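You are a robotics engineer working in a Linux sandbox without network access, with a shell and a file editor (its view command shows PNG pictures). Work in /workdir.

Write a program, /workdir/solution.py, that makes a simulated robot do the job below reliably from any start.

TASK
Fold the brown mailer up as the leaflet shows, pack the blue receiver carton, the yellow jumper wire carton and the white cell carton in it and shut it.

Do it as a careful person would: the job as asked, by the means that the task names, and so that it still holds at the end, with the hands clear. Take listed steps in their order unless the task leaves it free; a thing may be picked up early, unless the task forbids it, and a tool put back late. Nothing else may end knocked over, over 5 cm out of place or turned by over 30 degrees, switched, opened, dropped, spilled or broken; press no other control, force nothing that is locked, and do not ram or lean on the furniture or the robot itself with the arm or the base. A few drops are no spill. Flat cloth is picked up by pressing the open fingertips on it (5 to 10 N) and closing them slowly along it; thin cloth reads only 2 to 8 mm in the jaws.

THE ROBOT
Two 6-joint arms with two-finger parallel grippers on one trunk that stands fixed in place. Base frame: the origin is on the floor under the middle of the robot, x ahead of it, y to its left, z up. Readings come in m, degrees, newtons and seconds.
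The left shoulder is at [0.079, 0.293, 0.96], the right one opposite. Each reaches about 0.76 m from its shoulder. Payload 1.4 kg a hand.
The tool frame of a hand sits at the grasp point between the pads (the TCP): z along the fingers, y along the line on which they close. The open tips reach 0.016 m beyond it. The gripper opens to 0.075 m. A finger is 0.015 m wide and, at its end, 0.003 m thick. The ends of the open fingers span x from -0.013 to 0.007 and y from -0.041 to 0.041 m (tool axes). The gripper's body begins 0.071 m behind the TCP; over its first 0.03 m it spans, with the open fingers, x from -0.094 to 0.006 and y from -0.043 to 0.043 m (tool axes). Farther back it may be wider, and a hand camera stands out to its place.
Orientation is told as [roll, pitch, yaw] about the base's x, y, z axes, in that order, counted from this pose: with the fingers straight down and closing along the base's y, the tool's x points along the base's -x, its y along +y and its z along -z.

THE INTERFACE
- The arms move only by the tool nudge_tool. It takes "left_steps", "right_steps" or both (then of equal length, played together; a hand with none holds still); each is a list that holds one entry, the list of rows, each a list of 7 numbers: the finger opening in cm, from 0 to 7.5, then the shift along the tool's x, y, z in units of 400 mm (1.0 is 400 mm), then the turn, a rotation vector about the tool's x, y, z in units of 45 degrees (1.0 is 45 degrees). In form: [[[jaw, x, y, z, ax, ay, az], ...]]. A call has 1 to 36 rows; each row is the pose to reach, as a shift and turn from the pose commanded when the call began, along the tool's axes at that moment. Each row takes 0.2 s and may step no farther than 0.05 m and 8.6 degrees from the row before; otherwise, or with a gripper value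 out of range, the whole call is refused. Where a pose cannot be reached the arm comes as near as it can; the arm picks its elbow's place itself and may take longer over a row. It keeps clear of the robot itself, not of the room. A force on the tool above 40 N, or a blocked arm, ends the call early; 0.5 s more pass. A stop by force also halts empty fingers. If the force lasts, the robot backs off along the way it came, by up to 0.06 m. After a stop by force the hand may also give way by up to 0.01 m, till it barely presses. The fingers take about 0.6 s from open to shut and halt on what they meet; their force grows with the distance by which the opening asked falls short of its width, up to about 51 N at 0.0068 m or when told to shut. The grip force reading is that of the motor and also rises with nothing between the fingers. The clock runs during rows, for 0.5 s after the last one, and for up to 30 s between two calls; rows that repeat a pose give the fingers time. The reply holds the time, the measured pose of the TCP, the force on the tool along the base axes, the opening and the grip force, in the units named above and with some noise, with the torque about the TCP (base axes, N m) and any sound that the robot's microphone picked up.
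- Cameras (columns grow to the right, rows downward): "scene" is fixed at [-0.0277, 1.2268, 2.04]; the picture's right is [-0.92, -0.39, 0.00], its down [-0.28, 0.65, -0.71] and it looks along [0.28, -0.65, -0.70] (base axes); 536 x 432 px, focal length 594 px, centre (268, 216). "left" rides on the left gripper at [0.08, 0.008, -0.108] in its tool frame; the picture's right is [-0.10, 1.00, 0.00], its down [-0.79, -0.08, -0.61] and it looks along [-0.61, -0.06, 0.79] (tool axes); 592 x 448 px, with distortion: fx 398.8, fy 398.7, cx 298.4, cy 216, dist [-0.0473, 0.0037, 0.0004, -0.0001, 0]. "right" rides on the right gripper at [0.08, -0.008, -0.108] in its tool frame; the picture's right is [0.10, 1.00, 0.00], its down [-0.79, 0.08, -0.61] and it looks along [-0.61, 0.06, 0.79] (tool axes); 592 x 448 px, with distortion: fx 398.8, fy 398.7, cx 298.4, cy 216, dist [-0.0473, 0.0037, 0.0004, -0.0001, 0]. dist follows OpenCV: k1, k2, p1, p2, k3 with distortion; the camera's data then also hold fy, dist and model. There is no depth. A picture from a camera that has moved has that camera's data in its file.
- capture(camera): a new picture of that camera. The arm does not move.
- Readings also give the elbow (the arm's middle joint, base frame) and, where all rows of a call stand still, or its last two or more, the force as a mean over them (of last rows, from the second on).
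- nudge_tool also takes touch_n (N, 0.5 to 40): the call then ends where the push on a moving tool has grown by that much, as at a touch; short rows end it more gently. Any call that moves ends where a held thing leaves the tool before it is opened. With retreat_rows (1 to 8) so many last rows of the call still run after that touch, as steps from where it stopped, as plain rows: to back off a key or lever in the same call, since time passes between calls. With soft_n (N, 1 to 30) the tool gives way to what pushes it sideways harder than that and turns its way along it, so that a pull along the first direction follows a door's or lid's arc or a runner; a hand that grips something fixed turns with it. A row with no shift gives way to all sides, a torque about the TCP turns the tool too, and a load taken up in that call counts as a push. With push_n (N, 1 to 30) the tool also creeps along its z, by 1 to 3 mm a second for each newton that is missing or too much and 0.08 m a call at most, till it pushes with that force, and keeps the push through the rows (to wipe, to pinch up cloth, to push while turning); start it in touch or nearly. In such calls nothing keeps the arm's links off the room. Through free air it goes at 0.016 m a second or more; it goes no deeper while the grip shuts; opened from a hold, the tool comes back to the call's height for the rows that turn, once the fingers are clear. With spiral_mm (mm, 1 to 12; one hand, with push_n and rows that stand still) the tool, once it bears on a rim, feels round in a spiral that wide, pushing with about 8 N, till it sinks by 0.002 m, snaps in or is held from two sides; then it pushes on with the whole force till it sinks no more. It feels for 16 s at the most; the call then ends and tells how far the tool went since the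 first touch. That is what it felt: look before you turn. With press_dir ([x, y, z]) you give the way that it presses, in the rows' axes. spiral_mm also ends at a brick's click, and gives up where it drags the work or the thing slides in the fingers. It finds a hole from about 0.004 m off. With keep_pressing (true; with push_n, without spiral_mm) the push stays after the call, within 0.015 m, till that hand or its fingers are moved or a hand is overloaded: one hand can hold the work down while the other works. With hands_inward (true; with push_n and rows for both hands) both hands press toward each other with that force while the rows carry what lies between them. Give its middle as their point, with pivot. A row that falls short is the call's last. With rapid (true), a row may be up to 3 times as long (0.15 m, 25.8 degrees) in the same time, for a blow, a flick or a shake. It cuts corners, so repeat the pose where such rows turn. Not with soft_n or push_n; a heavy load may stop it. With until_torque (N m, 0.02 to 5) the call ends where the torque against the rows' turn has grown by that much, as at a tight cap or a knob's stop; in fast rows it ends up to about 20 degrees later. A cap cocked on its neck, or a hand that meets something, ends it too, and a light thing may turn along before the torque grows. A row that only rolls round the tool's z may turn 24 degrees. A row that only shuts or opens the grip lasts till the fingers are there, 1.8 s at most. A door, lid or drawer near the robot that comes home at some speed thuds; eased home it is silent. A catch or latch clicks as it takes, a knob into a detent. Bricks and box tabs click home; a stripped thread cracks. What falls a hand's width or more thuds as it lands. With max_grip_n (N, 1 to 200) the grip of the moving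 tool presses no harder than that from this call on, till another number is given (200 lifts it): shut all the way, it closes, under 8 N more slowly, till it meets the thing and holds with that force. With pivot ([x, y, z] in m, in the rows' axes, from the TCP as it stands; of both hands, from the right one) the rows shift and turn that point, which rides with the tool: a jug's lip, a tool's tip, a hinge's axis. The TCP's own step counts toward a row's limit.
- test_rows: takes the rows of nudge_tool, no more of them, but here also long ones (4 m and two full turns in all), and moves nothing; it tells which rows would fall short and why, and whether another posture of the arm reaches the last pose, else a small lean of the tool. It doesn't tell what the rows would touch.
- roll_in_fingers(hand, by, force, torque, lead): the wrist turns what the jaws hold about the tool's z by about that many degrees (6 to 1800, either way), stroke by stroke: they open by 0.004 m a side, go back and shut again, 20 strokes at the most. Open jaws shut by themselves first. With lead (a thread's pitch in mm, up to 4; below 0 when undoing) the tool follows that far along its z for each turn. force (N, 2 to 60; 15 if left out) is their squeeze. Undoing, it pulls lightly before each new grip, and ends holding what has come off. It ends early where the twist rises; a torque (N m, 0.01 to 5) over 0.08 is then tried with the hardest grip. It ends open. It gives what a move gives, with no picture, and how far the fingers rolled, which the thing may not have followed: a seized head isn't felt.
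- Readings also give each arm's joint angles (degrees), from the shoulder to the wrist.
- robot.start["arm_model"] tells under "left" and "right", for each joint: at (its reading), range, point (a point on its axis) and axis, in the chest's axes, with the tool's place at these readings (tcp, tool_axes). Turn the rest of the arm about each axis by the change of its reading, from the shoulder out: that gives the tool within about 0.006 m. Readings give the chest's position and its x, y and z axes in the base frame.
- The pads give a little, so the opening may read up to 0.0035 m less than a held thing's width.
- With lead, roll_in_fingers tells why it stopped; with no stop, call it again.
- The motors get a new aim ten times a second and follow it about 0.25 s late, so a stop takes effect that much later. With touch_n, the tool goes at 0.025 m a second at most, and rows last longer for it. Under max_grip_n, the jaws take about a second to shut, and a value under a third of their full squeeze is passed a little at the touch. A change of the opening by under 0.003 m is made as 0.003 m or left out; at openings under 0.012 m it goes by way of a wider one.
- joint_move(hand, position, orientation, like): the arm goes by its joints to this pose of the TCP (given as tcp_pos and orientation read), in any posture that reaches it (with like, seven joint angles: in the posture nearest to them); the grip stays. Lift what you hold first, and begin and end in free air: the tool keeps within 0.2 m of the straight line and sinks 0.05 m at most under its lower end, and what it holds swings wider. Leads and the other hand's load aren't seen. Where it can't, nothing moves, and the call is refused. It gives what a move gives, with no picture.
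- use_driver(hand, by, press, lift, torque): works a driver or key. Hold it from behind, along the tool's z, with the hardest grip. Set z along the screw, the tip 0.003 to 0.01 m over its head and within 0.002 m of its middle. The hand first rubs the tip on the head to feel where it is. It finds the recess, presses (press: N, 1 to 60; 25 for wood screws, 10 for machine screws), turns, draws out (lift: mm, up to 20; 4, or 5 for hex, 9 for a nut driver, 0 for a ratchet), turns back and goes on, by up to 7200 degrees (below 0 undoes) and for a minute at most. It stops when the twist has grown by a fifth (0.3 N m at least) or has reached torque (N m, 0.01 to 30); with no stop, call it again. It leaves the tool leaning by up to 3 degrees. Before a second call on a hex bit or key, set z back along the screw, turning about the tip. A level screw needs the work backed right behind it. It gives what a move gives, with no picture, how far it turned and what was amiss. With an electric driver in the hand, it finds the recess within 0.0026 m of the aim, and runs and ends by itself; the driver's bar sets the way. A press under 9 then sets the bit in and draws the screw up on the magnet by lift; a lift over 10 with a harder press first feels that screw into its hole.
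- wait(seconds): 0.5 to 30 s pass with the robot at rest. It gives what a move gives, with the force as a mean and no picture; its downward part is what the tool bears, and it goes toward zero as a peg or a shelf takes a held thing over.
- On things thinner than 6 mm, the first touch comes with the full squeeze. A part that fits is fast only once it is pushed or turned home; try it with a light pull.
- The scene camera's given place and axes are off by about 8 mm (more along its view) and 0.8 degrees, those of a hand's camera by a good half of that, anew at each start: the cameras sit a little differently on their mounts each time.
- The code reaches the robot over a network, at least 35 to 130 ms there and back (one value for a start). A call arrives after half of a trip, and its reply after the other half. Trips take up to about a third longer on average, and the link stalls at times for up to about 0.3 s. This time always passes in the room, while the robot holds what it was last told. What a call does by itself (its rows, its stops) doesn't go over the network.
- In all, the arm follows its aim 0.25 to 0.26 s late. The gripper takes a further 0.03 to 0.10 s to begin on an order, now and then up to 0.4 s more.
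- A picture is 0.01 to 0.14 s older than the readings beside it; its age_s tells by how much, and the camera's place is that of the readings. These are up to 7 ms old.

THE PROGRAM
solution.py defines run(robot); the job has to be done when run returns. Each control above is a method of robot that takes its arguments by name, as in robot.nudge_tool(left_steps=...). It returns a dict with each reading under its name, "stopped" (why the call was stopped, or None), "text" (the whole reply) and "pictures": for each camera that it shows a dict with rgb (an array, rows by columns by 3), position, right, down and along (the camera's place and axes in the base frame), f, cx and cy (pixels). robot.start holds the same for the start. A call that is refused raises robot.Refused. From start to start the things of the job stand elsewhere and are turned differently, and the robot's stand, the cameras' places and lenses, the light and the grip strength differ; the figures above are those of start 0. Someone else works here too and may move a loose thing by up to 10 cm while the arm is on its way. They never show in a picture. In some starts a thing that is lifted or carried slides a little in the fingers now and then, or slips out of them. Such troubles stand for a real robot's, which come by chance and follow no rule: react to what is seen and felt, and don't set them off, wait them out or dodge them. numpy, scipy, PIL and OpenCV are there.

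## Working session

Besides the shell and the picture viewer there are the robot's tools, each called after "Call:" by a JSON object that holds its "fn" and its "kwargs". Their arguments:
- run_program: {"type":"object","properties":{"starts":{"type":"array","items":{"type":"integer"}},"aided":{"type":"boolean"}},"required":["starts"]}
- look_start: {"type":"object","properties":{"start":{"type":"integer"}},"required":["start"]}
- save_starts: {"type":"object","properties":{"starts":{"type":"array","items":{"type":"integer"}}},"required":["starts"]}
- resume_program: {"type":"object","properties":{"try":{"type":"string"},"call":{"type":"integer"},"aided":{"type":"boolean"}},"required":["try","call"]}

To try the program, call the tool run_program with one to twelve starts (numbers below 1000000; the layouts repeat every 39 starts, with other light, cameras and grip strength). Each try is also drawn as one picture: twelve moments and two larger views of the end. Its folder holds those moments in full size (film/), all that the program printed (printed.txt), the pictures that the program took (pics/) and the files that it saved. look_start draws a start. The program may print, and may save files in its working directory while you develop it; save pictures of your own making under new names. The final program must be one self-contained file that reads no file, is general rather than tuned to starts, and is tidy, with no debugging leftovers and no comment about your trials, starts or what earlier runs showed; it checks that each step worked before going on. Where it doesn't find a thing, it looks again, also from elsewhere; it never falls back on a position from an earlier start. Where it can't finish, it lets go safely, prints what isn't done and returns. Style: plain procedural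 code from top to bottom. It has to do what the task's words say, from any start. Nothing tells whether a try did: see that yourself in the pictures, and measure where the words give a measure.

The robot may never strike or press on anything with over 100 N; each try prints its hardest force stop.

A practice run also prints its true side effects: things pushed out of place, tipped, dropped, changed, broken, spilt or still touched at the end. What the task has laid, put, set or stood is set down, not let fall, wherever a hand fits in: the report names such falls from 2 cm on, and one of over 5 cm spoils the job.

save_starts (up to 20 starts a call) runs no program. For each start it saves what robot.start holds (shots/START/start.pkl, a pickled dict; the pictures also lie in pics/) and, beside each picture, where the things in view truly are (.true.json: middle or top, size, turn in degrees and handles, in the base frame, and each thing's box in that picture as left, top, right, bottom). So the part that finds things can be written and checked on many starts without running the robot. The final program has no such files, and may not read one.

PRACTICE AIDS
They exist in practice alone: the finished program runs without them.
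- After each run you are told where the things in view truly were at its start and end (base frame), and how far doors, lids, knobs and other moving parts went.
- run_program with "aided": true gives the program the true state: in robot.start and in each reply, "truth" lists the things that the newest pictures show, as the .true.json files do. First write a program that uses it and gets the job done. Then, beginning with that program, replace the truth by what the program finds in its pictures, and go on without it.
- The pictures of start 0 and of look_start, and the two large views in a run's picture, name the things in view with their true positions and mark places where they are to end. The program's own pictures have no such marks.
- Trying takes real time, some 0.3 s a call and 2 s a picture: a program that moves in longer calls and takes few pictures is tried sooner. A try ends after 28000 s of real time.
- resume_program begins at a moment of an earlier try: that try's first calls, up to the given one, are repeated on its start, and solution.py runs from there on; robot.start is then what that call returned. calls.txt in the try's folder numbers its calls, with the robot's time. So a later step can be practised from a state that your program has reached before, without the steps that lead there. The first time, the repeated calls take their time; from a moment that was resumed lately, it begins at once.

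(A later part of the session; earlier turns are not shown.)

Call:
{"fn": "run_program", "kwargs": {"starts": [31,12,0,10,20,13], "aided": true}}

```text
start 31: the program ran to its end; ended at 1722 s after 835 calls; force stops 0; side effects: none; picture: runs/109_start31/film.png
truly, at the start (base frame, m): brown mailer middle [0.426, 0.211, 0.741], turned 35.0 degrees; blue receiver carton middle [0.318, -0.034, 0.748], turned 93.0 degrees; brown mailer inside top [0.424, 0.214, 0.743], turned 35.0 degrees; yellow jumper wire carton middle [0.399, -0.125, 0.748], turned -51.0 degrees; white cell carton middle [0.486, -0.119, 0.749], turned 3.0 degrees; brown mailer left outer wall middle [0.326, 0.14, 0.741], turned to -0.0 degrees (shut 90.0, open 0.0); brown mailer left back ear middle [0.286, 0.215, 0.741], turned to 0.0 degrees (shut 90.0, open 0.0); brown mailer left wall top middle [0.298, 0.12, 0.741], turned to 0.0 degrees (shut 90.0, open 0.0); brown mailer back wall middle [0.376, 0.28, 0.741], turned to -0.0 degrees (shut 90.0, open 0.0); brown mailer left front ear middle [0.384, 0.078, 0.741], turned to -0.0 degrees (shut 90.0, open 0.0); brown mailer left inner wall middle [0.27, 0.1, 0.741], turned to 0.0 degrees (shut 90.0, open 0.0); brown mailer front wall middle [0.475, 0.141, 0.741], turned to 0.0 degrees (shut 90.0, open 0.0); brown mailer left lid wing middle [0.244, 0.29, 0.741], turned to 0.0 degrees (shut 90.0, open 0.0); brown mailer lid middle [0.328, 0.349, 0.741], turned to -0.0 degrees (shut 90.0, open 0.0); brown mailer right back ear middle [0.468, 0.344, 0.741], turned to 0.0 degrees (shut 90.0, open 0.0); brown mailer right outer wall middle [0.526, 0.281, 0.741], turned to -0.0 degrees (shut 90.0, open 0.0)
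truly, at the end (base frame, m): brown mailer left wall top middle [0.436, 0.237, 0.804], turned to 93.9 degrees (shut 90.0, open 0.0); brown mailer left outer wall middle [0.436, 0.241, 0.773], turned to 89.6 degrees (shut 90.0, open 0.0); brown mailer left lid wing middle [0.438, 0.229, 0.779], turned to 89.9 degrees (shut 90.0, open 0.0); brown mailer front wall middle [0.383, 0.149, 0.773], turned to 89.4 degrees (shut 90.0, open 0.0); brown mailer tuck flap middle [0.386, 0.149, 0.772], turned to 88.2 degrees (shut 90.0, open 0.0); brown mailer lid middle [0.438, 0.15, 0.802], turned to 91.4 degrees (shut 90.0, open 0.0); steel parts dish middle [0.13, -0.62, 0.781], turned 180.0 degrees; brown mailer back wall middle [0.49, 0.15, 0.773], turned to 91.0 degrees (shut 90.0, open 0.0); brown mailer right wall top middle [0.438, 0.062, 0.804], turned to 91.7 degrees (shut 90.0, open 0.0); brown mailer right inner wall middle [0.438, 0.066, 0.773], turned to 87.6 degrees (shut 90.0, open 0.0); brown mailer right outer wall middle [0.438, 0.059, 0.773], turned to 89.6 degrees (shut 90.0, open 0.0); top left desk drawer middle [0.001, -0.406, 0.618], slid to 0.0 (shut 0.0, open 0.33)
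truly, parts that move: brown mailer left outer wall turns from 90 (shut) to 0 (open) degrees: -0 at the start, -0 to 90.4 on the way, 89.6 at the end; brown mailer left back ear turns from 90 (shut) to 0 (open) degrees: 0 at the start, -27.9 to 153.7 on the way, 89.5 at the end; brown mailer left wall top turns from 90 (shut) to 0 (open) degrees: 0 at the start, -0.1 to 99.4 on the way, 93.9 at the end; brown mailer back wall turns from 90 (shut) to 0 (open) degrees: -0 at the start, -0.1 to 147 on the way, 91 at the end; brown mailer left front ear turns from 90 (shut) to 0 (open) degrees: -0 at the start, -6.3 to 150.6 on the way, 89.5 at the end; brown mailer left inner wall turns from 90 (shut) to 0 (open) degrees: 0 at the start, -0.1 to 110.8 on the way, 85.4 at the end; brown mailer front wall turns from 90 (shut) to 0 (open) degrees: 0 at the start, 0 to 138 on the way, 89.4 at the end; brown mailer left lid wing turns from 90 (shut) to 0 (open) degrees: 0 at the start, -3.3 to 150.4 on the way, 89.9 at the end

start 12: the program ran to its end; ended at 1714 s after 785 calls; force stops 0; side effects: none; picture: runs/109_start12/film.png
truly, at the start (base frame, m): brown mailer middle [0.456, 0.081, 0.741], turned -66.0 degrees; blue receiver carton middle [0.471, -0.203, 0.748], turned 117.0 degrees; brown mailer inside top [0.46, 0.082, 0.743], turned -66.0 degrees; yellow jumper wire carton middle [0.624, -0.142, 0.748], turned -103.0 degrees; white cell carton middle [0.742, -0.035, 0.749], turned 88.0 degrees; brown mailer front wall middle [0.378, 0.046, 0.741], turned to 0.0 degrees (shut 90.0, open 0.0); brown mailer left front ear middle [0.334, 0.149, 0.741], turned to -0.0 degrees (shut 90.0, open 0.0); brown mailer left outer wall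 middle [0.407, 0.193, 0.741], turned to -0.0 degrees (shut 90.0, open 0.0); brown mailer right front ear middle [0.424, -0.055, 0.741], turned to -0.0 degrees (shut 90.0, open 0.0); brown mailer left wall top middle [0.393, 0.225, 0.741], turned to 0.0 degrees (shut 90.0, open 0.0); brown mailer left inner wall middle [0.379, 0.256, 0.741], turned to 0.0 degrees (shut 90.0, open 0.0); brown mailer right inner wall middle [0.533, -0.095, 0.741], turned to 0.0 degrees (shut 90.0, open 0.0); brown mailer right wall top middle [0.519, -0.064, 0.741], turned to 0.0 degrees (shut 90.0, open 0.0); brown mailer left back ear middle [0.488, 0.216, 0.741], turned to 0.0 degrees (shut 90.0, open 0.0); brown mailer right outer wall middle [0.505, -0.032, 0.741], turned to -0.0 degrees (shut 90.0, open 0.0); brown mailer back wall middle [0.534, 0.115, 0.741], turned to -0.0 degrees (shut 90.0, open 0.0)
truly, at the end (base frame, m): brown mailer left wall top middle [0.435, 0.238, 0.804], turned to 92.6 degrees (shut 90.0, open 0.0); brown mailer left outer wall middle [0.435, 0.241, 0.773], turned to 89.6 degrees (shut 90.0, open 0.0); brown mailer left lid wing middle [0.437, 0.23, 0.779], turned to 89.1 degrees (shut 90.0, open 0.0); brown mailer front wall middle [0.383, 0.149, 0.773], turned to 89.4 degrees (shut 90.0, open 0.0); brown mailer tuck flap middle [0.386, 0.149, 0.772], turned to 88.1 degrees (shut 90.0, open 0.0); brown mailer lid middle [0.438, 0.15, 0.802], turned to 91.4 degrees (shut 90.0, open 0.0); brown mailer back wall middle [0.491, 0.151, 0.773], turned to 91.0 degrees (shut 90.0, open 0.0); brown mailer right wall top middle [0.439, 0.062, 0.805], turned to 85.1 degrees (shut 90.0, open 0.0); wing nut middle [0.23, -0.702, 0.784], turned 180.0 degrees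; top left desk drawer middle [0.101, -0.506, 0.618], slid to 0.0 (shut 0.0, open 0.33); brown mailer right inner wall middle [0.439, 0.066, 0.774], turned to 95.1 degrees (shut 90.0, open 0.0); brown mailer right outer wall middle [0.439, 0.059, 0.773], turned to 89.6 degrees (shut 90.0, open 0.0); steel parts dish middle [0.23, -0.72, 0.781], turned 180.0 degrees; nut middle [0.21, -0.74, 0.778], turned -140.0 degrees
truly, parts that move: brown mailer front wall turns from 90 (shut) to 0 (open) degrees: 0 at the start, 0 to 137.3 on the way, 89.4 at the end; brown mailer left front ear turns from 90 (shut) to 0 (open) degrees: -0 at the start, -4.9 to 146.1 on the way, 89.5 at the end; brown mailer left outer wall turns from 90 (shut) to 0 (open) degrees: -0 at the start, -0.8 to 90.4 on the way, 89.6 at the end; brown mailer right front ear turns from 90 (shut) to 0 (open) degrees: -0 at the start, -4.9 to 150.8 on the way, 89.5 at the end; brown mailer left wall top turns from 90 (shut) to 0 (open) degrees: 0 at the start, -0.1 to 98.7 on the way, 92.6 at the end; brown mailer left inner wall turns from 90 (shut) to 0 (open) degrees: 0 at the start, 0 to 106.7 on the way, 86.7 at the end; brown mailer right inner wall turns from 90 (shut) to 0 (open) degrees: 0 at the start, 0 to 110.6 on the way, 95.1 at the end; brown mailer right wall top turns from 90 (shut) to 0 (open) degrees: 0 at the start, 0 to 98.9 on the way, 85.1 at the end

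start 0: the program ran to its end; ended at 1774 s after 852 calls; force stops 0; side effects: none; picture: runs/109_start0/film.png
truly, at the start (base frame, m): brown mailer middle [0.346, 0.169, 0.741], turned -72.0 degrees; blue receiver carton middle [0.528, -0.089, 0.748], turned 163.0 degrees; brown mailer inside top [0.35, 0.17, 0.743], turned -72.0 degrees; yellow jumper wire carton middle [0.264, -0.093, 0.748], turned -56.0 degrees; white cell carton middle [0.419, -0.162, 0.749], turned 62.0 degrees; brown mailer back wall middle [0.428, 0.195, 0.741], turned to -0.0 degrees (shut 90.0, open 0.0); brown mailer front wall middle [0.265, 0.143, 0.741], turned to 0.0 degrees (shut 90.0, open 0.0); brown mailer left outer wall middle [0.309, 0.286, 0.741], turned to -0.0 degrees (shut 90.0, open 0.0); brown mailer left back ear middle [0.392, 0.301, 0.741], turned to 0.0 degrees (shut 90.0, open 0.0); brown mailer right outer wall middle [0.383, 0.052, 0.741], turned to -0.0 degrees (shut 90.0, open 0.0); brown mailer right back ear middle [0.46, 0.089, 0.741], turned to 0.0 degrees (shut 90.0, open 0.0); brown mailer left front ear middle [0.232, 0.25, 0.741], turned to -0.0 degrees (shut 90.0, open 0.0); brown mailer right front ear middle [0.3, 0.038, 0.741], turned to -0.0 degrees (shut 90.0, open 0.0); brown mailer left wall top middle [0.298, 0.319, 0.741], turned to 0.0 degrees (shut 90.0, open 0.0); brown mailer lid middle [0.508, 0.221, 0.741], turned to -0.0 degrees (shut 90.0, open 0.0); brown mailer right wall top middle [0.394, 0.019, 0.741], turned to 0.0 degrees (shut 90.0, open 0.0)
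truly, at the end (base frame, m): brown mailer middle [0.438, 0.154, 0.741], turned -87.0 degrees; brown mailer left wall top middle [0.433, 0.242, 0.804], turned to 93.8 degrees (shut 90.0, open 0.0); brown mailer left outer wall middle [0.433, 0.245, 0.773], turned to 89.6 degrees (shut 90.0, open 0.0); brown mailer left lid wing middle [0.435, 0.232, 0.779], turned to 94.3 degrees (shut 90.0, open 0.0); brown mailer front wall middle [0.383, 0.151, 0.773], turned to 89.4 degrees (shut 90.0, open 0.0); brown mailer tuck flap middle [0.386, 0.151, 0.772], turned to 88.2 degrees (shut 90.0, open 0.0); brown mailer lid middle [0.438, 0.154, 0.802], turned to 91.4 degrees (shut 90.0, open 0.0); brown mailer back wall middle [0.491, 0.157, 0.773], turned to 91.0 degrees (shut 90.0, open 0.0); steel parts dish middle [0.08, -0.62, 0.781], turned 180.0 degrees; brown mailer right wall top middle [0.442, 0.066, 0.804], turned to 93.0 degrees (shut 90.0, open 0.0); brown mailer right inner wall middle [0.442, 0.07, 0.773], turned to 86.3 degrees (shut 90.0, open 0.0); brown mailer right outer wall middle [0.442, 0.063, 0.773], turned to 89.6 degrees (shut 90.0, open 0.0); top left desk drawer middle [-0.049, -0.406, 0.618], slid to 0.0 (shut 0.0, open 0.33)
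truly, parts that move: brown mailer back wall turns from 90 (shut) to 0 (open) degrees: -0 at the start, -0 to 146.9 on the way, 91 at the end; brown mailer front wall turns from 90 (shut) to 0 (open) degrees: 0 at the start, 0 to 138 on the way, 89.4 at the end; brown mailer left outer wall turns from 90 (shut) to 0 (open) degrees: -0 at the start, -0 to 90.4 on the way, 89.6 at the end; brown mailer left back ear turns from 90 (shut) to 0 (open) degrees: 0 at the start, -27.9 to 148.9 on the way, 89.5 at the end; brown mailer right outer wall turns from 90 (shut) to 0 (open) degrees: -0 at the start, -1.6 to 90.4 on the way, 89.6 at the end; brown mailer right back ear turns from 90 (shut) to 0 (open) degrees: 0 at the start, -27.9 to 159.1 on the way, 89.9 at the end; brown mailer left front ear turns from 90 (shut) to 0 (open) degrees: -0 at the start, -6.4 to 149.3 on the way, 89.5 at the end; brown mailer right front ear turns from 90 (shut) to 0 (open) degrees: -0 at the start, -6.4 to 152.1 on the way, 89.5 at the end

start 10: the program ran to its end; ended at 1973 s after 919 calls; force stops 0; side effects: none; picture: runs/109_start10/film.png
truly, at the start (base frame, m): brown mailer middle [0.39, 0.177, 0.741], turned -100.0 degrees; blue receiver carton middle [0.351, -0.116, 0.748], turned -1.0 degrees; brown mailer inside top [0.394, 0.177, 0.743], turned -100.0 degrees; yellow jumper wire carton middle [0.637, -0.116, 0.748], turned -132.0 degrees; white cell carton middle [0.493, -0.138, 0.749], turned -144.0 degrees; brown mailer right inner wall middle [0.357, -0.011, 0.741], turned to 0.0 degrees (shut 90.0, open 0.0); brown mailer right wall top middle [0.363, 0.022, 0.741], turned to 0.0 degrees (shut 90.0, open 0.0); brown mailer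 front wall middle [0.307, 0.192, 0.741], turned to -0.0 degrees (shut 90.0, open 0.0); brown mailer right outer wall middle [0.369, 0.057, 0.741], turned to -0.0 degrees (shut 90.0, open 0.0); brown mailer right front ear middle [0.288, 0.083, 0.741], turned to -0.0 degrees (shut 90.0, open 0.0); brown mailer right back ear middle [0.454, 0.053, 0.741], turned to 0.0 degrees (shut 90.0, open 0.0); brown mailer left front ear middle [0.327, 0.302, 0.741], turned to -0.0 degrees (shut 90.0, open 0.0); brown mailer left outer wall middle [0.412, 0.298, 0.741], turned to -0.0 degrees (shut 90.0, open 0.0); brown mailer back wall middle [0.475, 0.162, 0.741], turned to -0.0 degrees (shut 90.0, open 0.0); brown mailer left wall top middle [0.418, 0.332, 0.741], turned to 0.0 degrees (shut 90.0, open 0.0); brown mailer right lid wing middle [0.54, 0.047, 0.741], turned to 0.0 degrees (shut 90.0, open 0.0)
truly, at the end (base frame, m): brown mailer middle [0.437, 0.15, 0.741], turned -89.0 degrees; brown mailer left wall top middle [0.436, 0.238, 0.804], turned to 92.9 degrees (shut 90.0, open 0.0); brown mailer left outer wall middle [0.436, 0.241, 0.773], turned to 89.6 degrees (shut 90.0, open 0.0); brown mailer left lid wing middle [0.437, 0.229, 0.779], turned to 93.0 degrees (shut 90.0, open 0.0); wing nut middle [0.18, -0.602, 0.784], turned 180.0 degrees; brown mailer front wall middle [0.383, 0.149, 0.773], turned to 89.4 degrees (shut 90.0, open 0.0); brown mailer tuck flap middle [0.386, 0.15, 0.772], turned to 88.2 degrees (shut 90.0, open 0.0); brown mailer lid middle [0.438, 0.15, 0.802], turned to 91.4 degrees (shut 90.0, open 0.0); steel parts dish middle [0.18, -0.62, 0.781], turned 180.0 degrees; brown mailer back wall middle [0.491, 0.151, 0.773], turned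 to 91.0 degrees (shut 90.0, open 0.0); brown mailer right wall top middle [0.439, 0.063, 0.805], turned to 82.8 degrees (shut 90.0, open 0.0); top left desk drawer middle [0.051, -0.406, 0.618], slid to 0.0 (shut 0.0, open 0.33); brown mailer right inner wall middle [0.438, 0.066, 0.774], turned to 96.7 degrees (shut 90.0, open 0.0); brown mailer right outer wall middle [0.439, 0.059, 0.773], turned to 89.6 degrees (shut 90.0, open 0.0)
truly, parts that move: brown mailer right inner wall turns from 90 (shut) to 0 (open) degrees: 0 at the start, 0 to 109.1 on the way, 96.7 at the end; brown mailer right wall top turns from 90 (shut) to 0 (open) degrees: 0 at the start, -0.1 to 98.6 on the way, 82.8 at the end; brown mailer front wall turns from 90 (shut) to 0 (open) degrees: -0 at the start, -0 to 137.2 on the way, 89.4 at the end; brown mailer right outer wall turns from 90 (shut) to 0 (open) degrees: -0 at the start, -1.1 to 90.4 on the way, 89.6 at the end; brown mailer right front ear turns from 90 (shut) to 0 (open) degrees: -0 at the start, -1.1 to 150.3 on the way, 89.5 at the end; brown mailer right back ear turns from 90 (shut) to 0 (open) degrees: 0 at the start, -33.4 to 162.1 on the way, 89.8 at the end; brown mailer left front ear turns from 90 (shut) to 0 (open) degrees: -0 at the start, -4.9 to 148.4 on the way, 89.5 at the end; brown mailer left outer wall turns from 90 (shut) to 0 (open) degrees: -0 at the start, -0.1 to 90.4 on the way, 89.6 at the end

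start 20: the program ran to its end; ended at 1878 s after 872 calls; force stops 0; side effects: none; picture: runs/109_start20/film.png
truly, at the start (base frame, m): brown mailer middle [0.449, 0.19, 0.741], turned -66.0 degrees; blue receiver carton middle [0.443, -0.068, 0.748], turned -128.0 degrees; brown mailer inside top [0.453, 0.192, 0.743], turned -66.0 degrees; yellow jumper wire carton middle [0.573, -0.125, 0.748], turned 29.0 degrees; white cell carton middle [0.711, -0.025, 0.749], turned -67.0 degrees; brown mailer left front ear middle [0.327, 0.258, 0.741], turned to -0.0 degrees (shut 90.0, open 0.0); brown mailer front wall middle [0.371, 0.156, 0.741], turned to 0.0 degrees (shut 90.0, open 0.0); brown mailer left outer wall middle [0.399, 0.302, 0.741], turned to -0.0 degrees (shut 90.0, open 0.0); brown mailer left wall top middle [0.385, 0.334, 0.741], turned to 0.0 degrees (shut 90.0, open 0.0); wing nut middle [0.18, -0.602, 0.784], turned 180.0 degrees; brown mailer left inner wall middle [0.371, 0.365, 0.741], turned to 0.0 degrees (shut 90.0, open 0.0); brown mailer right front ear middle [0.418, 0.055, 0.741], turned to -0.0 degrees (shut 90.0, open 0.0); steel parts dish middle [0.18, -0.62, 0.781], turned 180.0 degrees; brown mailer left back ear middle [0.48, 0.326, 0.741], turned to 0.0 degrees (shut 90.0, open 0.0); brown mailer back wall middle [0.527, 0.225, 0.741], turned to -0.0 degrees (shut 90.0, open 0.0); brown mailer right outer wall middle [0.499, 0.079, 0.741], turned to -0.0 degrees (shut 90.0, open 0.0)
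truly, at the end (base frame, m): brown mailer middle [0.437, 0.151, 0.741], turned -88.0 degrees; brown mailer left wall top middle [0.434, 0.238, 0.804], turned to 92.8 degrees (shut 90.0, open 0.0); brown mailer left outer wall middle [0.433, 0.242, 0.773], turned to 89.6 degrees (shut 90.0, open 0.0); brown mailer left lid wing middle [0.435, 0.229, 0.779], turned to 92.3 degrees (shut 90.0, open 0.0); wing nut middle [0.18, -0.602, 0.784], turned 180.0 degrees; brown mailer front wall middle [0.383, 0.149, 0.773], turned to 89.4 degrees (shut 90.0, open 0.0); brown mailer tuck flap middle [0.386, 0.149, 0.772], turned to 88.1 degrees (shut 90.0, open 0.0); brown mailer lid middle [0.437, 0.151, 0.802], turned to 91.4 degrees (shut 90.0, open 0.0); steel parts dish middle [0.18, -0.62, 0.781], turned 180.0 degrees; brown mailer back wall middle [0.49, 0.153, 0.773], turned to 91.0 degrees (shut 90.0, open 0.0); brown mailer right wall top middle [0.44, 0.063, 0.805], turned to 82.2 degrees (shut 90.0, open 0.0); top left desk drawer middle [0.051, -0.406, 0.618], slid to 0.0 (shut 0.0, open 0.33); brown mailer right inner wall middle [0.44, 0.067, 0.774], turned to 97.8 degrees (shut 90.0, open 0.0); brown mailer right outer wall middle [0.44, 0.06, 0.773], turned to 89.6 degrees (shut 90.0, open 0.0); parts scale middle [-0.03, -0.65, 0.769], turned 180.0 degrees
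truly, parts that move: brown mailer left front ear turns from 90 (shut) to 0 (open) degrees: -0 at the start, -5.7 to 149.1 on the way, 89.5 at the end; brown mailer front wall turns from 90 (shut) to 0 (open) degrees: 0 at the start, 0 to 137.7 on the way, 89.4 at the end; brown mailer left outer wall turns from 90 (shut) to 0 (open) degrees: -0 at the start, -0 to 90.4 on the way, 89.6 at the end; brown mailer left wall top turns from 90 (shut) to 0 (open) degrees: 0 at the start, -0.1 to 99.3 on the way, 92.8 at the end; brown mailer left inner wall turns from 90 (shut) to 0 (open) degrees: 0 at the start, 0 to 109.8 on the way, 86.5 at the end; brown mailer right front ear turns from 90 (shut) to 0 (open) degrees: -0 at the start, -5.7 to 149.1 on the way, 90.1 at the end; brown mailer left back ear turns from 90 (shut) to 0 (open) degrees: 0 at the start, -27.9 to 150.1 on the way, 89.5 at the end; brown mailer back wall turns from 90 (shut) to 0 (open) degrees: -0 at the start, -0 to 147 on the way, 91 at the end

start 13: the program ran to its end; ended at 1703 s after 805 calls; force stops 0; side effects: none; picture: runs/109_start13/film.png
truly, at the start (base frame, m): brown mailer middle [0.426, 0.113, 0.741], turned -101.0 degrees; blue receiver carton middle [0.313, -0.247, 0.748], turned -74.0 degrees; brown mailer inside top [0.43, 0.113, 0.743], turned -101.0 degrees; yellow jumper wire carton middle [0.401, -0.191, 0.748], turned -33.0 degrees; white cell carton middle [0.533, -0.146, 0.749], turned -80.0 degrees; brown mailer front wall middle [0.343, 0.129, 0.741], turned to 0.0 degrees (shut 90.0, open 0.0); brown mailer right front ear middle [0.323, 0.02, 0.741], turned to -0.0 degrees (shut 90.0, open 0.0); brown mailer right inner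 wall middle [0.39, -0.075, 0.741], turned to 0.0 degrees (shut 90.0, open 0.0); brown mailer left front ear middle [0.365, 0.238, 0.741], turned to -0.0 degrees (shut 90.0, open 0.0); brown mailer right outer wall middle [0.403, -0.007, 0.741], turned to -0.0 degrees (shut 90.0, open 0.0); brown mailer right wall top middle [0.397, -0.041, 0.741], turned to 0.0 degrees (shut 90.0, open 0.0); brown mailer left outer wall middle [0.449, 0.234, 0.741], turned to -0.0 degrees (shut 90.0, open 0.0); brown mailer back wall middle [0.511, 0.097, 0.741], turned to -0.0 degrees (shut 90.0, open 0.0); brown mailer right back ear middle [0.488, -0.012, 0.741], turned to 0.0 degrees (shut 90.0, open 0.0); brown mailer left wall top middle [0.456, 0.268, 0.741], turned to 0.0 degrees (shut 90.0, open 0.0); brown mailer left back ear middle [0.53, 0.207, 0.741], turned to 0.0 degrees (shut 90.0, open 0.0)
truly, at the end (base frame, m): brown mailer left wall top middle [0.44, 0.235, 0.804], turned to 92.1 degrees (shut 90.0, open 0.0); brown mailer left outer wall middle [0.44, 0.239, 0.773], turned to 89.6 degrees (shut 90.0, open 0.0); brown mailer left lid wing middle [0.442, 0.227, 0.779], turned to 89.7 degrees (shut 90.0, open 0.0); brown mailer front wall middle [0.387, 0.147, 0.773], turned to 89.4 degrees (shut 90.0, open 0.0); brown mailer tuck flap middle [0.39, 0.147, 0.772], turned to 88.2 degrees (shut 90.0, open 0.0); brown mailer lid middle [0.442, 0.148, 0.802], turned to 91.4 degrees (shut 90.0, open 0.0); brown mailer back wall middle [0.495, 0.148, 0.773], turned to 91.0 degrees (shut 90.0, open 0.0); brown mailer right wall top middle [0.443, 0.06, 0.804], turned to 93.0 degrees (shut 90.0, open 0.0); brown mailer right inner wall middle [0.443, 0.064, 0.773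], turned to 86.4 degrees (shut 90.0, open 0.0); brown mailer right outer wall middle [0.443, 0.057, 0.773], turned to 89.6 degrees (shut 90.0, open 0.0); top left desk drawer middle [0.001, -0.506, 0.618], slid to 0.0 (shut 0.0, open 0.33)
truly, parts that move: brown mailer front wall turns from 90 (shut) to 0 (open) degrees: 0 at the start, 0 to 138.5 on the way, 89.4 at the end; brown mailer right front ear turns from 90 (shut) to 0 (open) degrees: -0 at the start, -1.1 to 148.8 on the way, 89.5 at the end; brown mailer right inner wall turns from 90 (shut) to 0 (open) degrees: 0 at the start, 0 to 110.7 on the way, 86.4 at the end; brown mailer left front ear turns from 90 (shut) to 0 (open) degrees: -0 at the start, -7.5 to 146.9 on the way, 89.5 at the end; brown mailer right outer wall turns from 90 (shut) to 0 (open) degrees: -0 at the start, -0 to 90.4 on the way, 89.6 at the end; brown mailer right wall top turns from 90 (shut) to 0 (open) degrees: 0 at the start, -0.1 to 98.7 on the way, 93 at the end; brown mailer left outer wall turns from 90 (shut) to 0 (open) degrees: -0 at the start, -0 to 90.4 on the way, 89.6 at the end; brown mailer back wall turns from 90 (shut) to 0 (open) degrees: -0 at the start, -0 to 147 on the way, 91 at the end
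```

```bash
cd /workdir; for r in runs/109_*; do echo "== $r"; grep -E 'HINDERED|AGAIN|ASTRAY|REFUSED|Unfinished|Error|CK parked|fail|NOT FOUND|TIGHT|^ +!|^plan|look l lid|look l +lid|\?\?' $r/log.txt | grep -vE 'held thing left|click' | cut -c1-170; grep -E '^    (blue|yellow|white)' $r/log.txt | tail -3; grep -E 'look . +(wing|outer)' $r/log.txt | cut -c1-40 | tr '\n' ';'; echo; done
```

```text
== runs/109_start0
  ?? right stop 0 is -4 mm under the table
plan [('white', array([ 0.442 , -0.1662])), ('yellow', array([ 0.362 , -0.1262]))]
  ?? right stop 0 is -3 mm under the table
  ?? right stop 0 is -4 mm under the table
look l  lid=83/81 tuck=92/97 err [ 3.9 -2.2] -0.2 moved [-1.  0.]
AGAIN shut_lid
look l  lid=96/91 tuck=82/88 err [ 3.6 -3.9] 0.1 moved [ 0. -1.]
CK parked 852
    blue [ 2. 48.] -180 0.751 0 est [-1. 49.] -2 age 0
    yellow [  6. -58.] 3 0.751 0 est [  3. -57.] 2 age 0
    white [  7. -11.] -180 0.752 0 est [  4. -11.] -1 age 0
look r  outer+=43/40 err [-0.7  0. ] 0.2;look l  outer-=42/40 err [ 1.2 -2.3] -0.;look r  wing+=92/92 lid=-1/-2 err [ 1.  ;look l  wing-=96/95 lid=-0/-1 err [ 2.7 ;
== runs/109_start10
plan [('yellow', array([ 0.4832, -0.05  ])), ('yellow', array([ 0.3832, -0.13  ]))]
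plan [('yellow', array([ 0.3632, -0.13  ]))]
plan [('white', array([ 0.3832, -0.15  ]))]
look l  lid=95/91 tuck=94/88 err [ 1.2 -3.1] 0.1 moved [1. 0.]
CK parked 919
    blue [-3. 53.] 3 0.751 0 est [-4. 52.] 3 age 0
    yellow [  7. -46.] -178 0.751 0 est [  5. -46.] 1 age 0
    white [2. 2.] -179 0.752 0 est [0. 0.] 1 age 0
look r  outer+=42/40 err [-0.7 -0.6] 0.3;look l  outer-=41/40 err [ 1.1 -2.5] -0.;look r  wing+=91/92 lid=-1/-2 err [1.9 1;look l  wing-=95/94 lid=-0/-1 err [ 1.8 ;
== runs/109_start12
  ?? right stop 0 is -3 mm under the table
plan [('white', array([ 0.513 , -0.1659]))]
  ?? right stop 0 is -3 mm under the table
look l  lid=96/91 tuck=83/88 err [ 2.9 -2.4] -0.3 moved [2. 0.]
CK parked 785
    blue [ 4. 51.] 179 0.751 0 est [ 7. 50.] 0 age 0
    yellow [ -2. -44.] 1 0.751 0 est [  1. -45.] 1 age 0
    white [5. 2.] -179 0.752 0 est [ 8. -1.] 2 age 0
look r  outer+=42/41 err [0.9 0.9] -0.2 ;look l  outer-=42/83 err [-0.4 -1.1] -0.;look r  wing+=94/93 lid=-0/-2 err [2.1 0;look l  wing-=87/89 lid=-1/-1 err [ 1.2 ;
== runs/109_start13
plan [('yellow', array([ 0.4199, -0.1667])), ('blue', array([ 0.3799, -0.2467]))]
  ?? right stop 0 is -3 mm under the table
look l  lid=95/91 tuck=83/88 err [ 1.6 -2.8] -0.1 moved [ 1. -0.]
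CK parked 805
    blue [ 0. 54.] 7 0.751 0 est [ 1. 53.] 5 age 0
    yellow [  3. -40.] 0 0.751 0 est [  3. -42.] -1 age 0
    white [4. 5.] 1 0.752 0 est [3. 3.] 1 age 0
look r  outer+=41/40 err [ 0.9 -1.1] 0.4;look l  outer-=42/83 err [ 0.7 -1.1] -0.;look r  wing+=92/93 lid=-1/-2 err [0.6 1;look l  wing-=88/90 lid=-1/-1 err [ 0.5 ;
== runs/109_start20
plan [('blue', array([ 0.4037, -0.15  ]))]
plan [('yellow', array([ 0.4837, -0.13  ]))]
  ?? right stop 0 is -3 mm under the table
plan [('white', array([ 0.5037, -0.15  ]))]
  ?? right stop 0 is -3 mm under the table
look l  lid=95/91 tuck=108/88 err [ 0.2 -2.7] 0.3 moved [-0.  0.]
CK parked 872
    blue [-1. 47.] 2 0.751 0 est [-2. 46.] 2 age 0
    yellow [  6. -45.] 5 0.751 0 est [  5. -46.] 5 age 0
    white [ 0. -1.] 0 0.752 0 est [-1. -3.] 0 age 0
look r  outer+=42/83 err [ 0.3 -1.3] 0.2;look l  outer-=41/82 err [ 1.5 -0.2] -0.;look r  wing+=90/90 lid=-0/-1 err [0.9 0;look l  wing-=94/92 lid=-0/-1 err [ 1.8 ;
== runs/109_start31
ASTRAY right [-0.2 -3.5  7.7 -3.2 -0.5 -0.5]
ASTRAY right [-0.1  0.  -0.2  2.5  0.7 -0.8]
plan [('white', array([ 0.562, -0.13 ])), ('yellow', array([ 0.482, -0.15 ])), ('blue', array([ 0.382, -0.15 ]))]
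  ?? right stop 0 is -3 mm under the table
  ?? right stop 0 is -3 mm under the table
look l  lid=95/91 tuck=83/88 err [ 4.9 -3.5] 0.4 moved [ 1. -2.]
CK parked 835
    blue [-2. 48.] -178 0.751 0 est [-3. 47.] 0 age 0
    yellow [ -0. -47.] 0 0.751 0 est [ -0. -47.] -1 age 0
    white [ 2. -1.] 0 0.752 0 est [ 1. -4.] 0 age 0
look r  outer+=42/40 err [1.8 0.3] 0.6 m;look l  outer-=42/40 err [ 3.1 -1.3] -0.;look r  wing+=89/90 lid=-1/-1 err [1.5 1;look l  wing-=92/90 lid=-1/-1 err [ 1.4 ;
```

View /workdir/runs/109_start10/film.png

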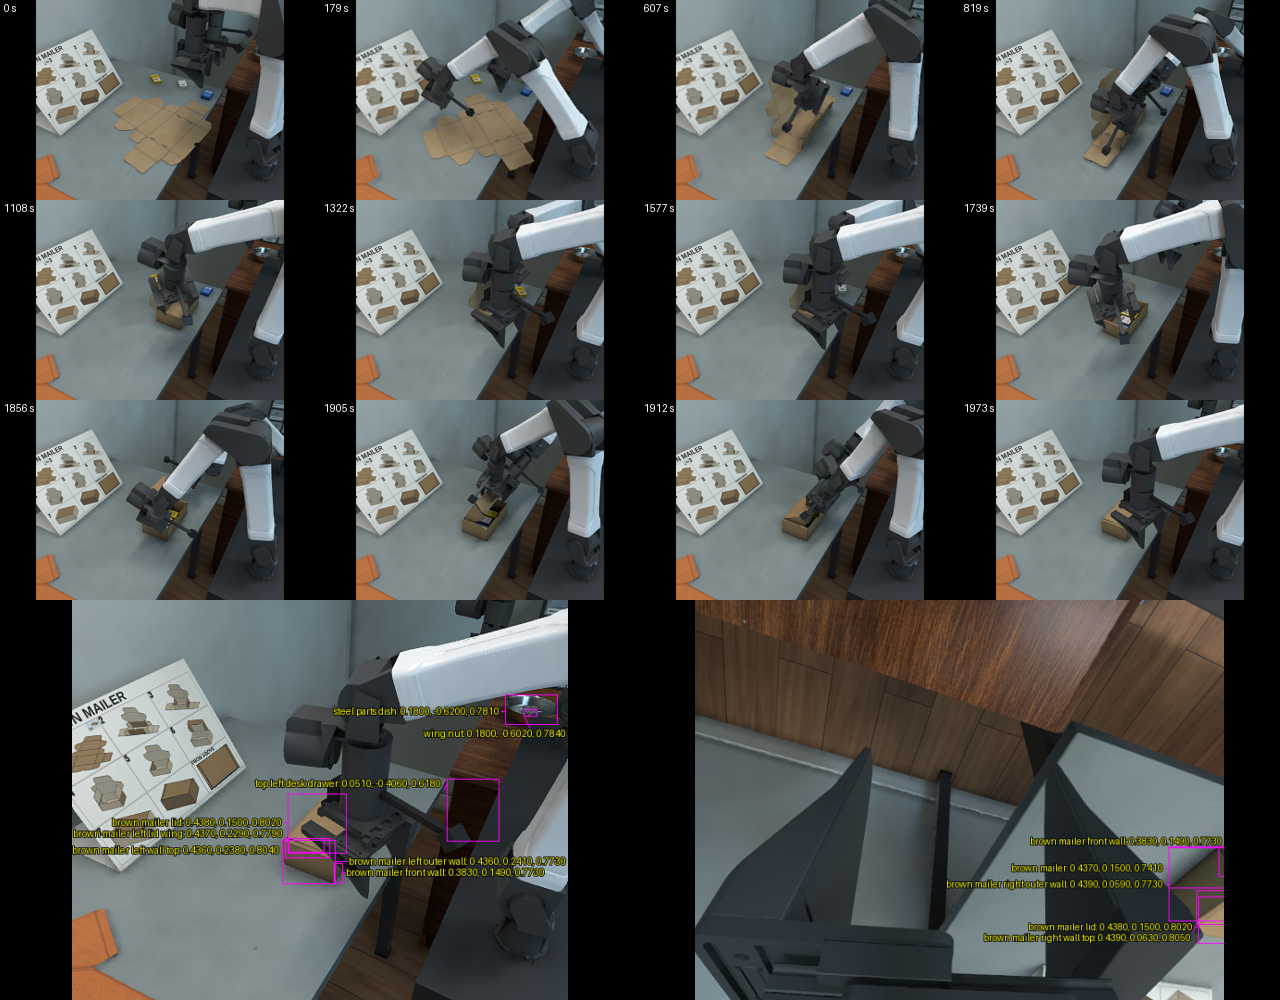

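```bash
cd /workdir && for s in 0 10; do echo == $s; grep -E 'click|^CK|^home' runs/109_start$s/log.txt | cut -c1-130 | tail -17; done; sed -n '/CK left/,/CK packed/p' runs/109_start0/log.txt | grep -vE '^  fit|^down' | cut -c1-150 | tail -42; echo; grep -B8 -A6 ASTRAY runs/109_start31/log.txt | cut -c1-170
```

```text
== 0
CK right 351
CK ears- 415
CK lifted- 430
j13 back=87.4 top+=83.9 inner+=95.4 top-=69.7 inner-=107.6 w [0.0128, 0.0026] clicks 2
pinched back=87.1 top+=83.9 inner+=95.4 top-=72.3 inner-=107.9 w [0.0083, 0.0026] clicks 2
CK astride- 459
hard back=87.3 top+=83.9 inner+=95.4 top-=72.2 inner-=108.0 w [0.0083, 0.0749] clicks 2
palm back=87.4 top+=83.9 inner+=95.4 top-=74.7 inner-=105.5 w [0.009, 0.0749] clicks 2
  ! 466  heard: click, click
eased back=87.5 top+=83.9 inner+=95.4 top-=85.4 inner-=95.0 w [0.0102, 0.0749] clicks 4
home back=88.8 top+=83.9 inner+=95.3 top-=85.8 inner-=94.6 w [0.0093, 0.0749] clicks 4
CK left 473
CK packed 665
CK wings 751
CK tuck 783
CK shut 850
CK parked 852
== 10
CK right 327
CK ears- 389
CK lifted- 402
j13 back=88.7 top+=81.1 inner+=98.2 top-=85.4 inner-=80.6 w [0.0225, 0.0025] clicks 2
pinched back=88.7 top+=81.1 inner+=98.2 top-=74.1 inner-=106.1 w [0.0085, 0.0025] clicks 2
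CK astride- 431
hard back=88.3 top+=81.1 inner+=98.2 top-=74.1 inner-=106.1 w [0.0085, 0.075] clicks 2
palm back=88.3 top+=81.1 inner+=98.2 top-=77.0 inner-=103.3 w [0.009, 0.075] clicks 2
  ! 438  heard: click, click
eased back=88.4 top+=81.1 inner+=98.2 top-=91.1 inner-=89.3 w [0.0104, 0.075] clicks 4
home back=88.8 top+=81.1 inner+=98.2 top-=91.6 inner-=88.9 w [0.0092, 0.075] clicks 4
CK left 445
CK packed 748
CK wings 838
CK tuck 871
CK shut 917
CK parked 919
carton blue [0.418 0.104 0.743] err [-2.9 -1.4] -0.4
    blue [ 3. 29.] -179 0.751 0 est [ 0. 29.] 0 age 0
  carton yellow 0.86
carton yellow [ 0.382 -0.12   0.734] err [-0.   0.6] 0.6
  ?? right stop 0 is -3 mm under the table
touch -3.1
picked yellow 0.0374
touch -3.0
    r at [  5.7 -34.7   7. ] goal [  9.  -29.    7.3] dq [-0.2  2.5  0.9 -1.3  0.  -0.5] F [-1.9, -0.7, 5.9]
look r   err [ 0.8 -2.6] 0.2 moved [ 1. -1.]
  carton yellow 0.76
carton yellow [0.422 0.041 0.743] err [-1.4 -2.1] -0.4
  carton blue 0.83
carton blue [0.42  0.103 0.743] err [-1.5 -3.6] -0.4
    blue [ 3. 30.] -179 0.751 0 est [ 1. 29.] 0 age 0
    yellow [  5. -33.] 1 0.751 0 est [  3. -33.] 0 age 0
touch -0.9
look r   err [ 0.7 -2.3] 0.2 moved [-0.  0.]
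  carton yellow 0.77
carton yellow [0.423 0.025 0.743] err [-1.6 -1.9] -0.4
  carton blue 0.84
carton blue [0.419 0.114 0.743] err [-2.  -3.4] -1.4
    blue [ 3. 41.] -179 0.751 0 est [ 0. 40.] -1 age 0
    yellow [  6. -49.] 2 0.751 0 est [  4. -49.] 1 age 0
  carton white 0.8
carton white [ 0.468 -0.157  0.734] err [-2.8 -4. ] 1.6
  ?? right stop 0 is -4 mm under the table
touch -4.0
picked white 0.0355
touch -0.9
    r at [ 7.7 -7.1  9.1] goal [ 9.  -0.1 10. ] dq [ 0.1  2.4  0.8 -0.9 -0.9 -0.3] F [-1.5, -0.5, 6.1]
look r   err [ 1.5 -2.7] 0.4 moved [1. 2.]
  carton white 0.96
carton white [0.424 0.065 0.743] err [-1. -3.] -0.4
  carton yellow 0.51
carton yellow [0.423 0.019 0.743] err [-1.4 -2. ] -0.4
  carton blue 0.85
carton blue [0.418 0.125 0.743] err [-1.6 -2.5] -1.4
    blue [ 2. 48.] -180 0.751 0 est [-1. 49.] -2 age 0
    yellow [  6. -58.] 3 0.751 0 est [  3. -57.] 2 age 0
    white [  7. -11.] -180 0.752 0 est [  4. -11.] -1 age 0
CK packed 665

carton blue [ 0.32  -0.032  0.734] err [-0.4  1.1] -0.3
touch -1.3
  carton blue 0.83
carton blue [ 0.318 -0.146  0.74 ] err [-6.3 -1.5] -0.3
stroke {'left': array([0.105, 0.175, 0.   ]), 'right': array([-0.11 , -0.083,  0.   ])}
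  fit 0.99
look r   err [0.4 0.9] -0.2 moved [ 6. -3.]
stroke {'left': array([0.105, 0.175, 0.   ]), 'right': array([ 0.11 , -0.083,  0.   ])}
ASTRAY right [-0.2 -3.5  7.7 -3.2 -0.5 -0.5]
  fit 0.98
look r   err [-2.2  0.2] 0.1 moved [5. 2.]
calibrated 17 1.0129200438238228 3.0216338935979086 [0.4062 0.1324 0.0347]
left [-0.1543 -0.3422  0.3481  1.3831  0.9875  0.2239] [-0.1898  0.1783  0.4821] [ 2.7984 -0.0625  3.885   7.7047 -1.2612  0.178 ]
right [0.2203 0.1332 0.0453 2.5561 0.8903 0.8664] [-0.1108  0.034   0.1194] [-5.2519 -4.66    5.0483 11.1809 -1.3525 -2.1988]
absolute [0.6 1.4] 0.12
--
upright bw=93 fw=88 lfe=-1 rbe=95 rfe=90 | [0.435, 0.154, 0.742] -90.0 t0
  fit 0.94
look r  back=87/87 err [0.9 1.4] 0.4 moved [-0.  1.]
    r at [   3.1 -185.4   23.6] goal [   0.  -182.6   24.4] dq [ 0.6  1.3 -1.3 -1.   0.2  0.8] F [-5.8, -5.0, 2.2]
under bw=86 fw=88 lbe=-11 lfe=-1 low=1 lwt=1 rbe=95 rfe=90 riw=4 row=7 rwt=4 | [0.434, 0.157, 0.741] -89.0 t0
  fit 0.97
look r  outer+=42/40 err [1.8 0.3] 0.6 moved [0. 1.]
CK lifted+ 304
ASTRAY right [-0.1  0.  -0.2  2.5  0.7 -0.8]
    r at [ 26.2 -68.5  83.6] goal [ 22.9 -75.6  78. ] dq [ 0.6  2.  -0.5  3.1  1.2 -1.2] F [-4.3, -6.7, 1.8]
r75 bw=85 fw=88 lfe=-1 low=1 lwt=1 rbe=95 rfe=90 riw=12 row=90 rwt=59 | [0.434, 0.157, 0.741] -89.0 t0
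    r at [ 22.2 -78.5  16.9] goal [ 22.9 -77.6  19.4] dq [-0.5  1.7  1.5  0.3 -1.3 -1.3] F [0.6, 1.9, 3.7]
r155 bw=86 fw=88 lfe=-1 low=1 lwt=1 rbe=90 rfe=89 riw=55 row=89 rwt=98 | [0.434, 0.157, 0.741] -89.0 t0
  ! 328 stopped in row 3 (right hand): the held thing left the tool; the commanded pose is now the measured one stopped in row 3 (right hand): the held thing left the too
  ! 333 stopped in row 2 (right hand): the held thing left the tool; the commanded pose is now the measured one stopped in row 2 (right hand): the held thing left the too
```

```bash
cd /workdir && grep -l "def gather" src_bak*/* runs/09*/solution.py 2>/dev/null | head -3; f=$(grep -l "def gather" src_bak*/* runs/09*/solution.py | tail -1); sed -n '/^def gather/,/^def [a-fh-z]/p' $f; for s in 0 10 12 13 20 31; do grep -B3 -E '^down' runs/109_start$s/log.txt | grep 'r at' | cut -c1-62 | tr '\n' ' '; echo; done; grep -h gather runs/09*/log.txt | head
```

```text
src_bak_2200/f_pack.py
runs/091_start6/solution.py
runs/092_start29/solution.py
def gather(name):
    """Slides a carton that lies in the way of the lid's flaps toward the middle; tells whether there was need."""
    corners, (ahead, across) = footprint(name, world["packed"][name]), world["packed"][name][:2, 3]
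    if np.all((corners > CLEAR_FLOOR[0]) & (corners < CLEAR_FLOOR[1])):
        return False
    step = np.maximum(CLEAR_FLOOR[0] + 0.005 - corners.min(0), 0) - np.maximum(corners.max(0) - CLEAR_FLOOR[1] + 0.005, 0)
    ahead, across = np.clip((ahead, across) - TRAIL * unit(step), (-0.012, -0.055), (0.008, 0.055))
    begin = in_mailer(across, CARTONS[name][2] - GRIP[2, 3], ahead)
    enter(across)
    log("gather", name, step)
    slide([begin, shifted(begin, bench_of()[:3, :2] @ step)], 0.7)
    emerge(across + step[1])
    return True


def move_mailer(x, y):
    r at [ 6.3 29.3  9.1] goal [ 9. 33. 10.] dq [-0.3  2.2  1.     r at [  5.7 -34.7   7. ] goal [  9.  -29.    7.3] dq [-0.2     r at [ 7.7 -7.1  9.1] goal [ 9.  -0.1 10. ] dq [ 0.1  2.4  
    r at [ 6.3 28.5 10.1] goal [ 9. 33. 10.] dq [-0.3  2.6  1.     r at [  5.2 -31.9   9.8] goal [  9. -29.  10.] dq [-0.4  2     r at [ 4.1 -1.6 10. ] goal [ 9.  2. 10.] dq [-0.4  2.5  1. 
    r at [ 5.1 31.2 10.5] goal [ 9. 33. 10.] dq [-0.5  2.6  1.     r at [  5.3 -31.    9.1] goal [  9. -29.  10.] dq [-0.4  2     r at [ 4.4  1.8 11.3] goal [ 9.  3. 10.] dq [ 0.1  2.6  1. 
    r at [ 7.3 29.5 13.1] goal [ 9. 33. 10.] dq [-0.3  2.9  1.     r at [  5.5 -31.9  10.9] goal [  9. -29.  10.] dq [-0.4  2     r at [ 5.5  2.4 11.5] goal [ 9.   5.1 10. ] dq [-0.4  2.6  
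    r at [ 6.  31.8 10.5] goal [ 9. 33. 10.] dq [-0.4  2.3  1.     r at [  6.6 -29.8  13.2] goal [  9. -29.  10.] dq [-0.4  2     r at [ 5.8 -2.2 10.5] goal [ 9.   0.9 10. ] dq [-0.4  2.6  
    r at [ 4.7 29.4  9.9] goal [ 9. 33. 10.] dq [-0.5  2.7  0.     r at [  4.6 -33.    8.3] goal [  9. -29.  10.] dq [-0.3  2     r at [ 3.6 -4.1  5.9] goal [9.  0.9 6.1] dq [-0.3  2.7  0. 
gather yellow [-0.0054 -0.0142]
gather blue [-0.0087  0.0031]
gather yellow [-0.0059 -0.0063]
gather blue [-0.0041  0.0108]
gather yellow [ 0.     -0.0064]
```

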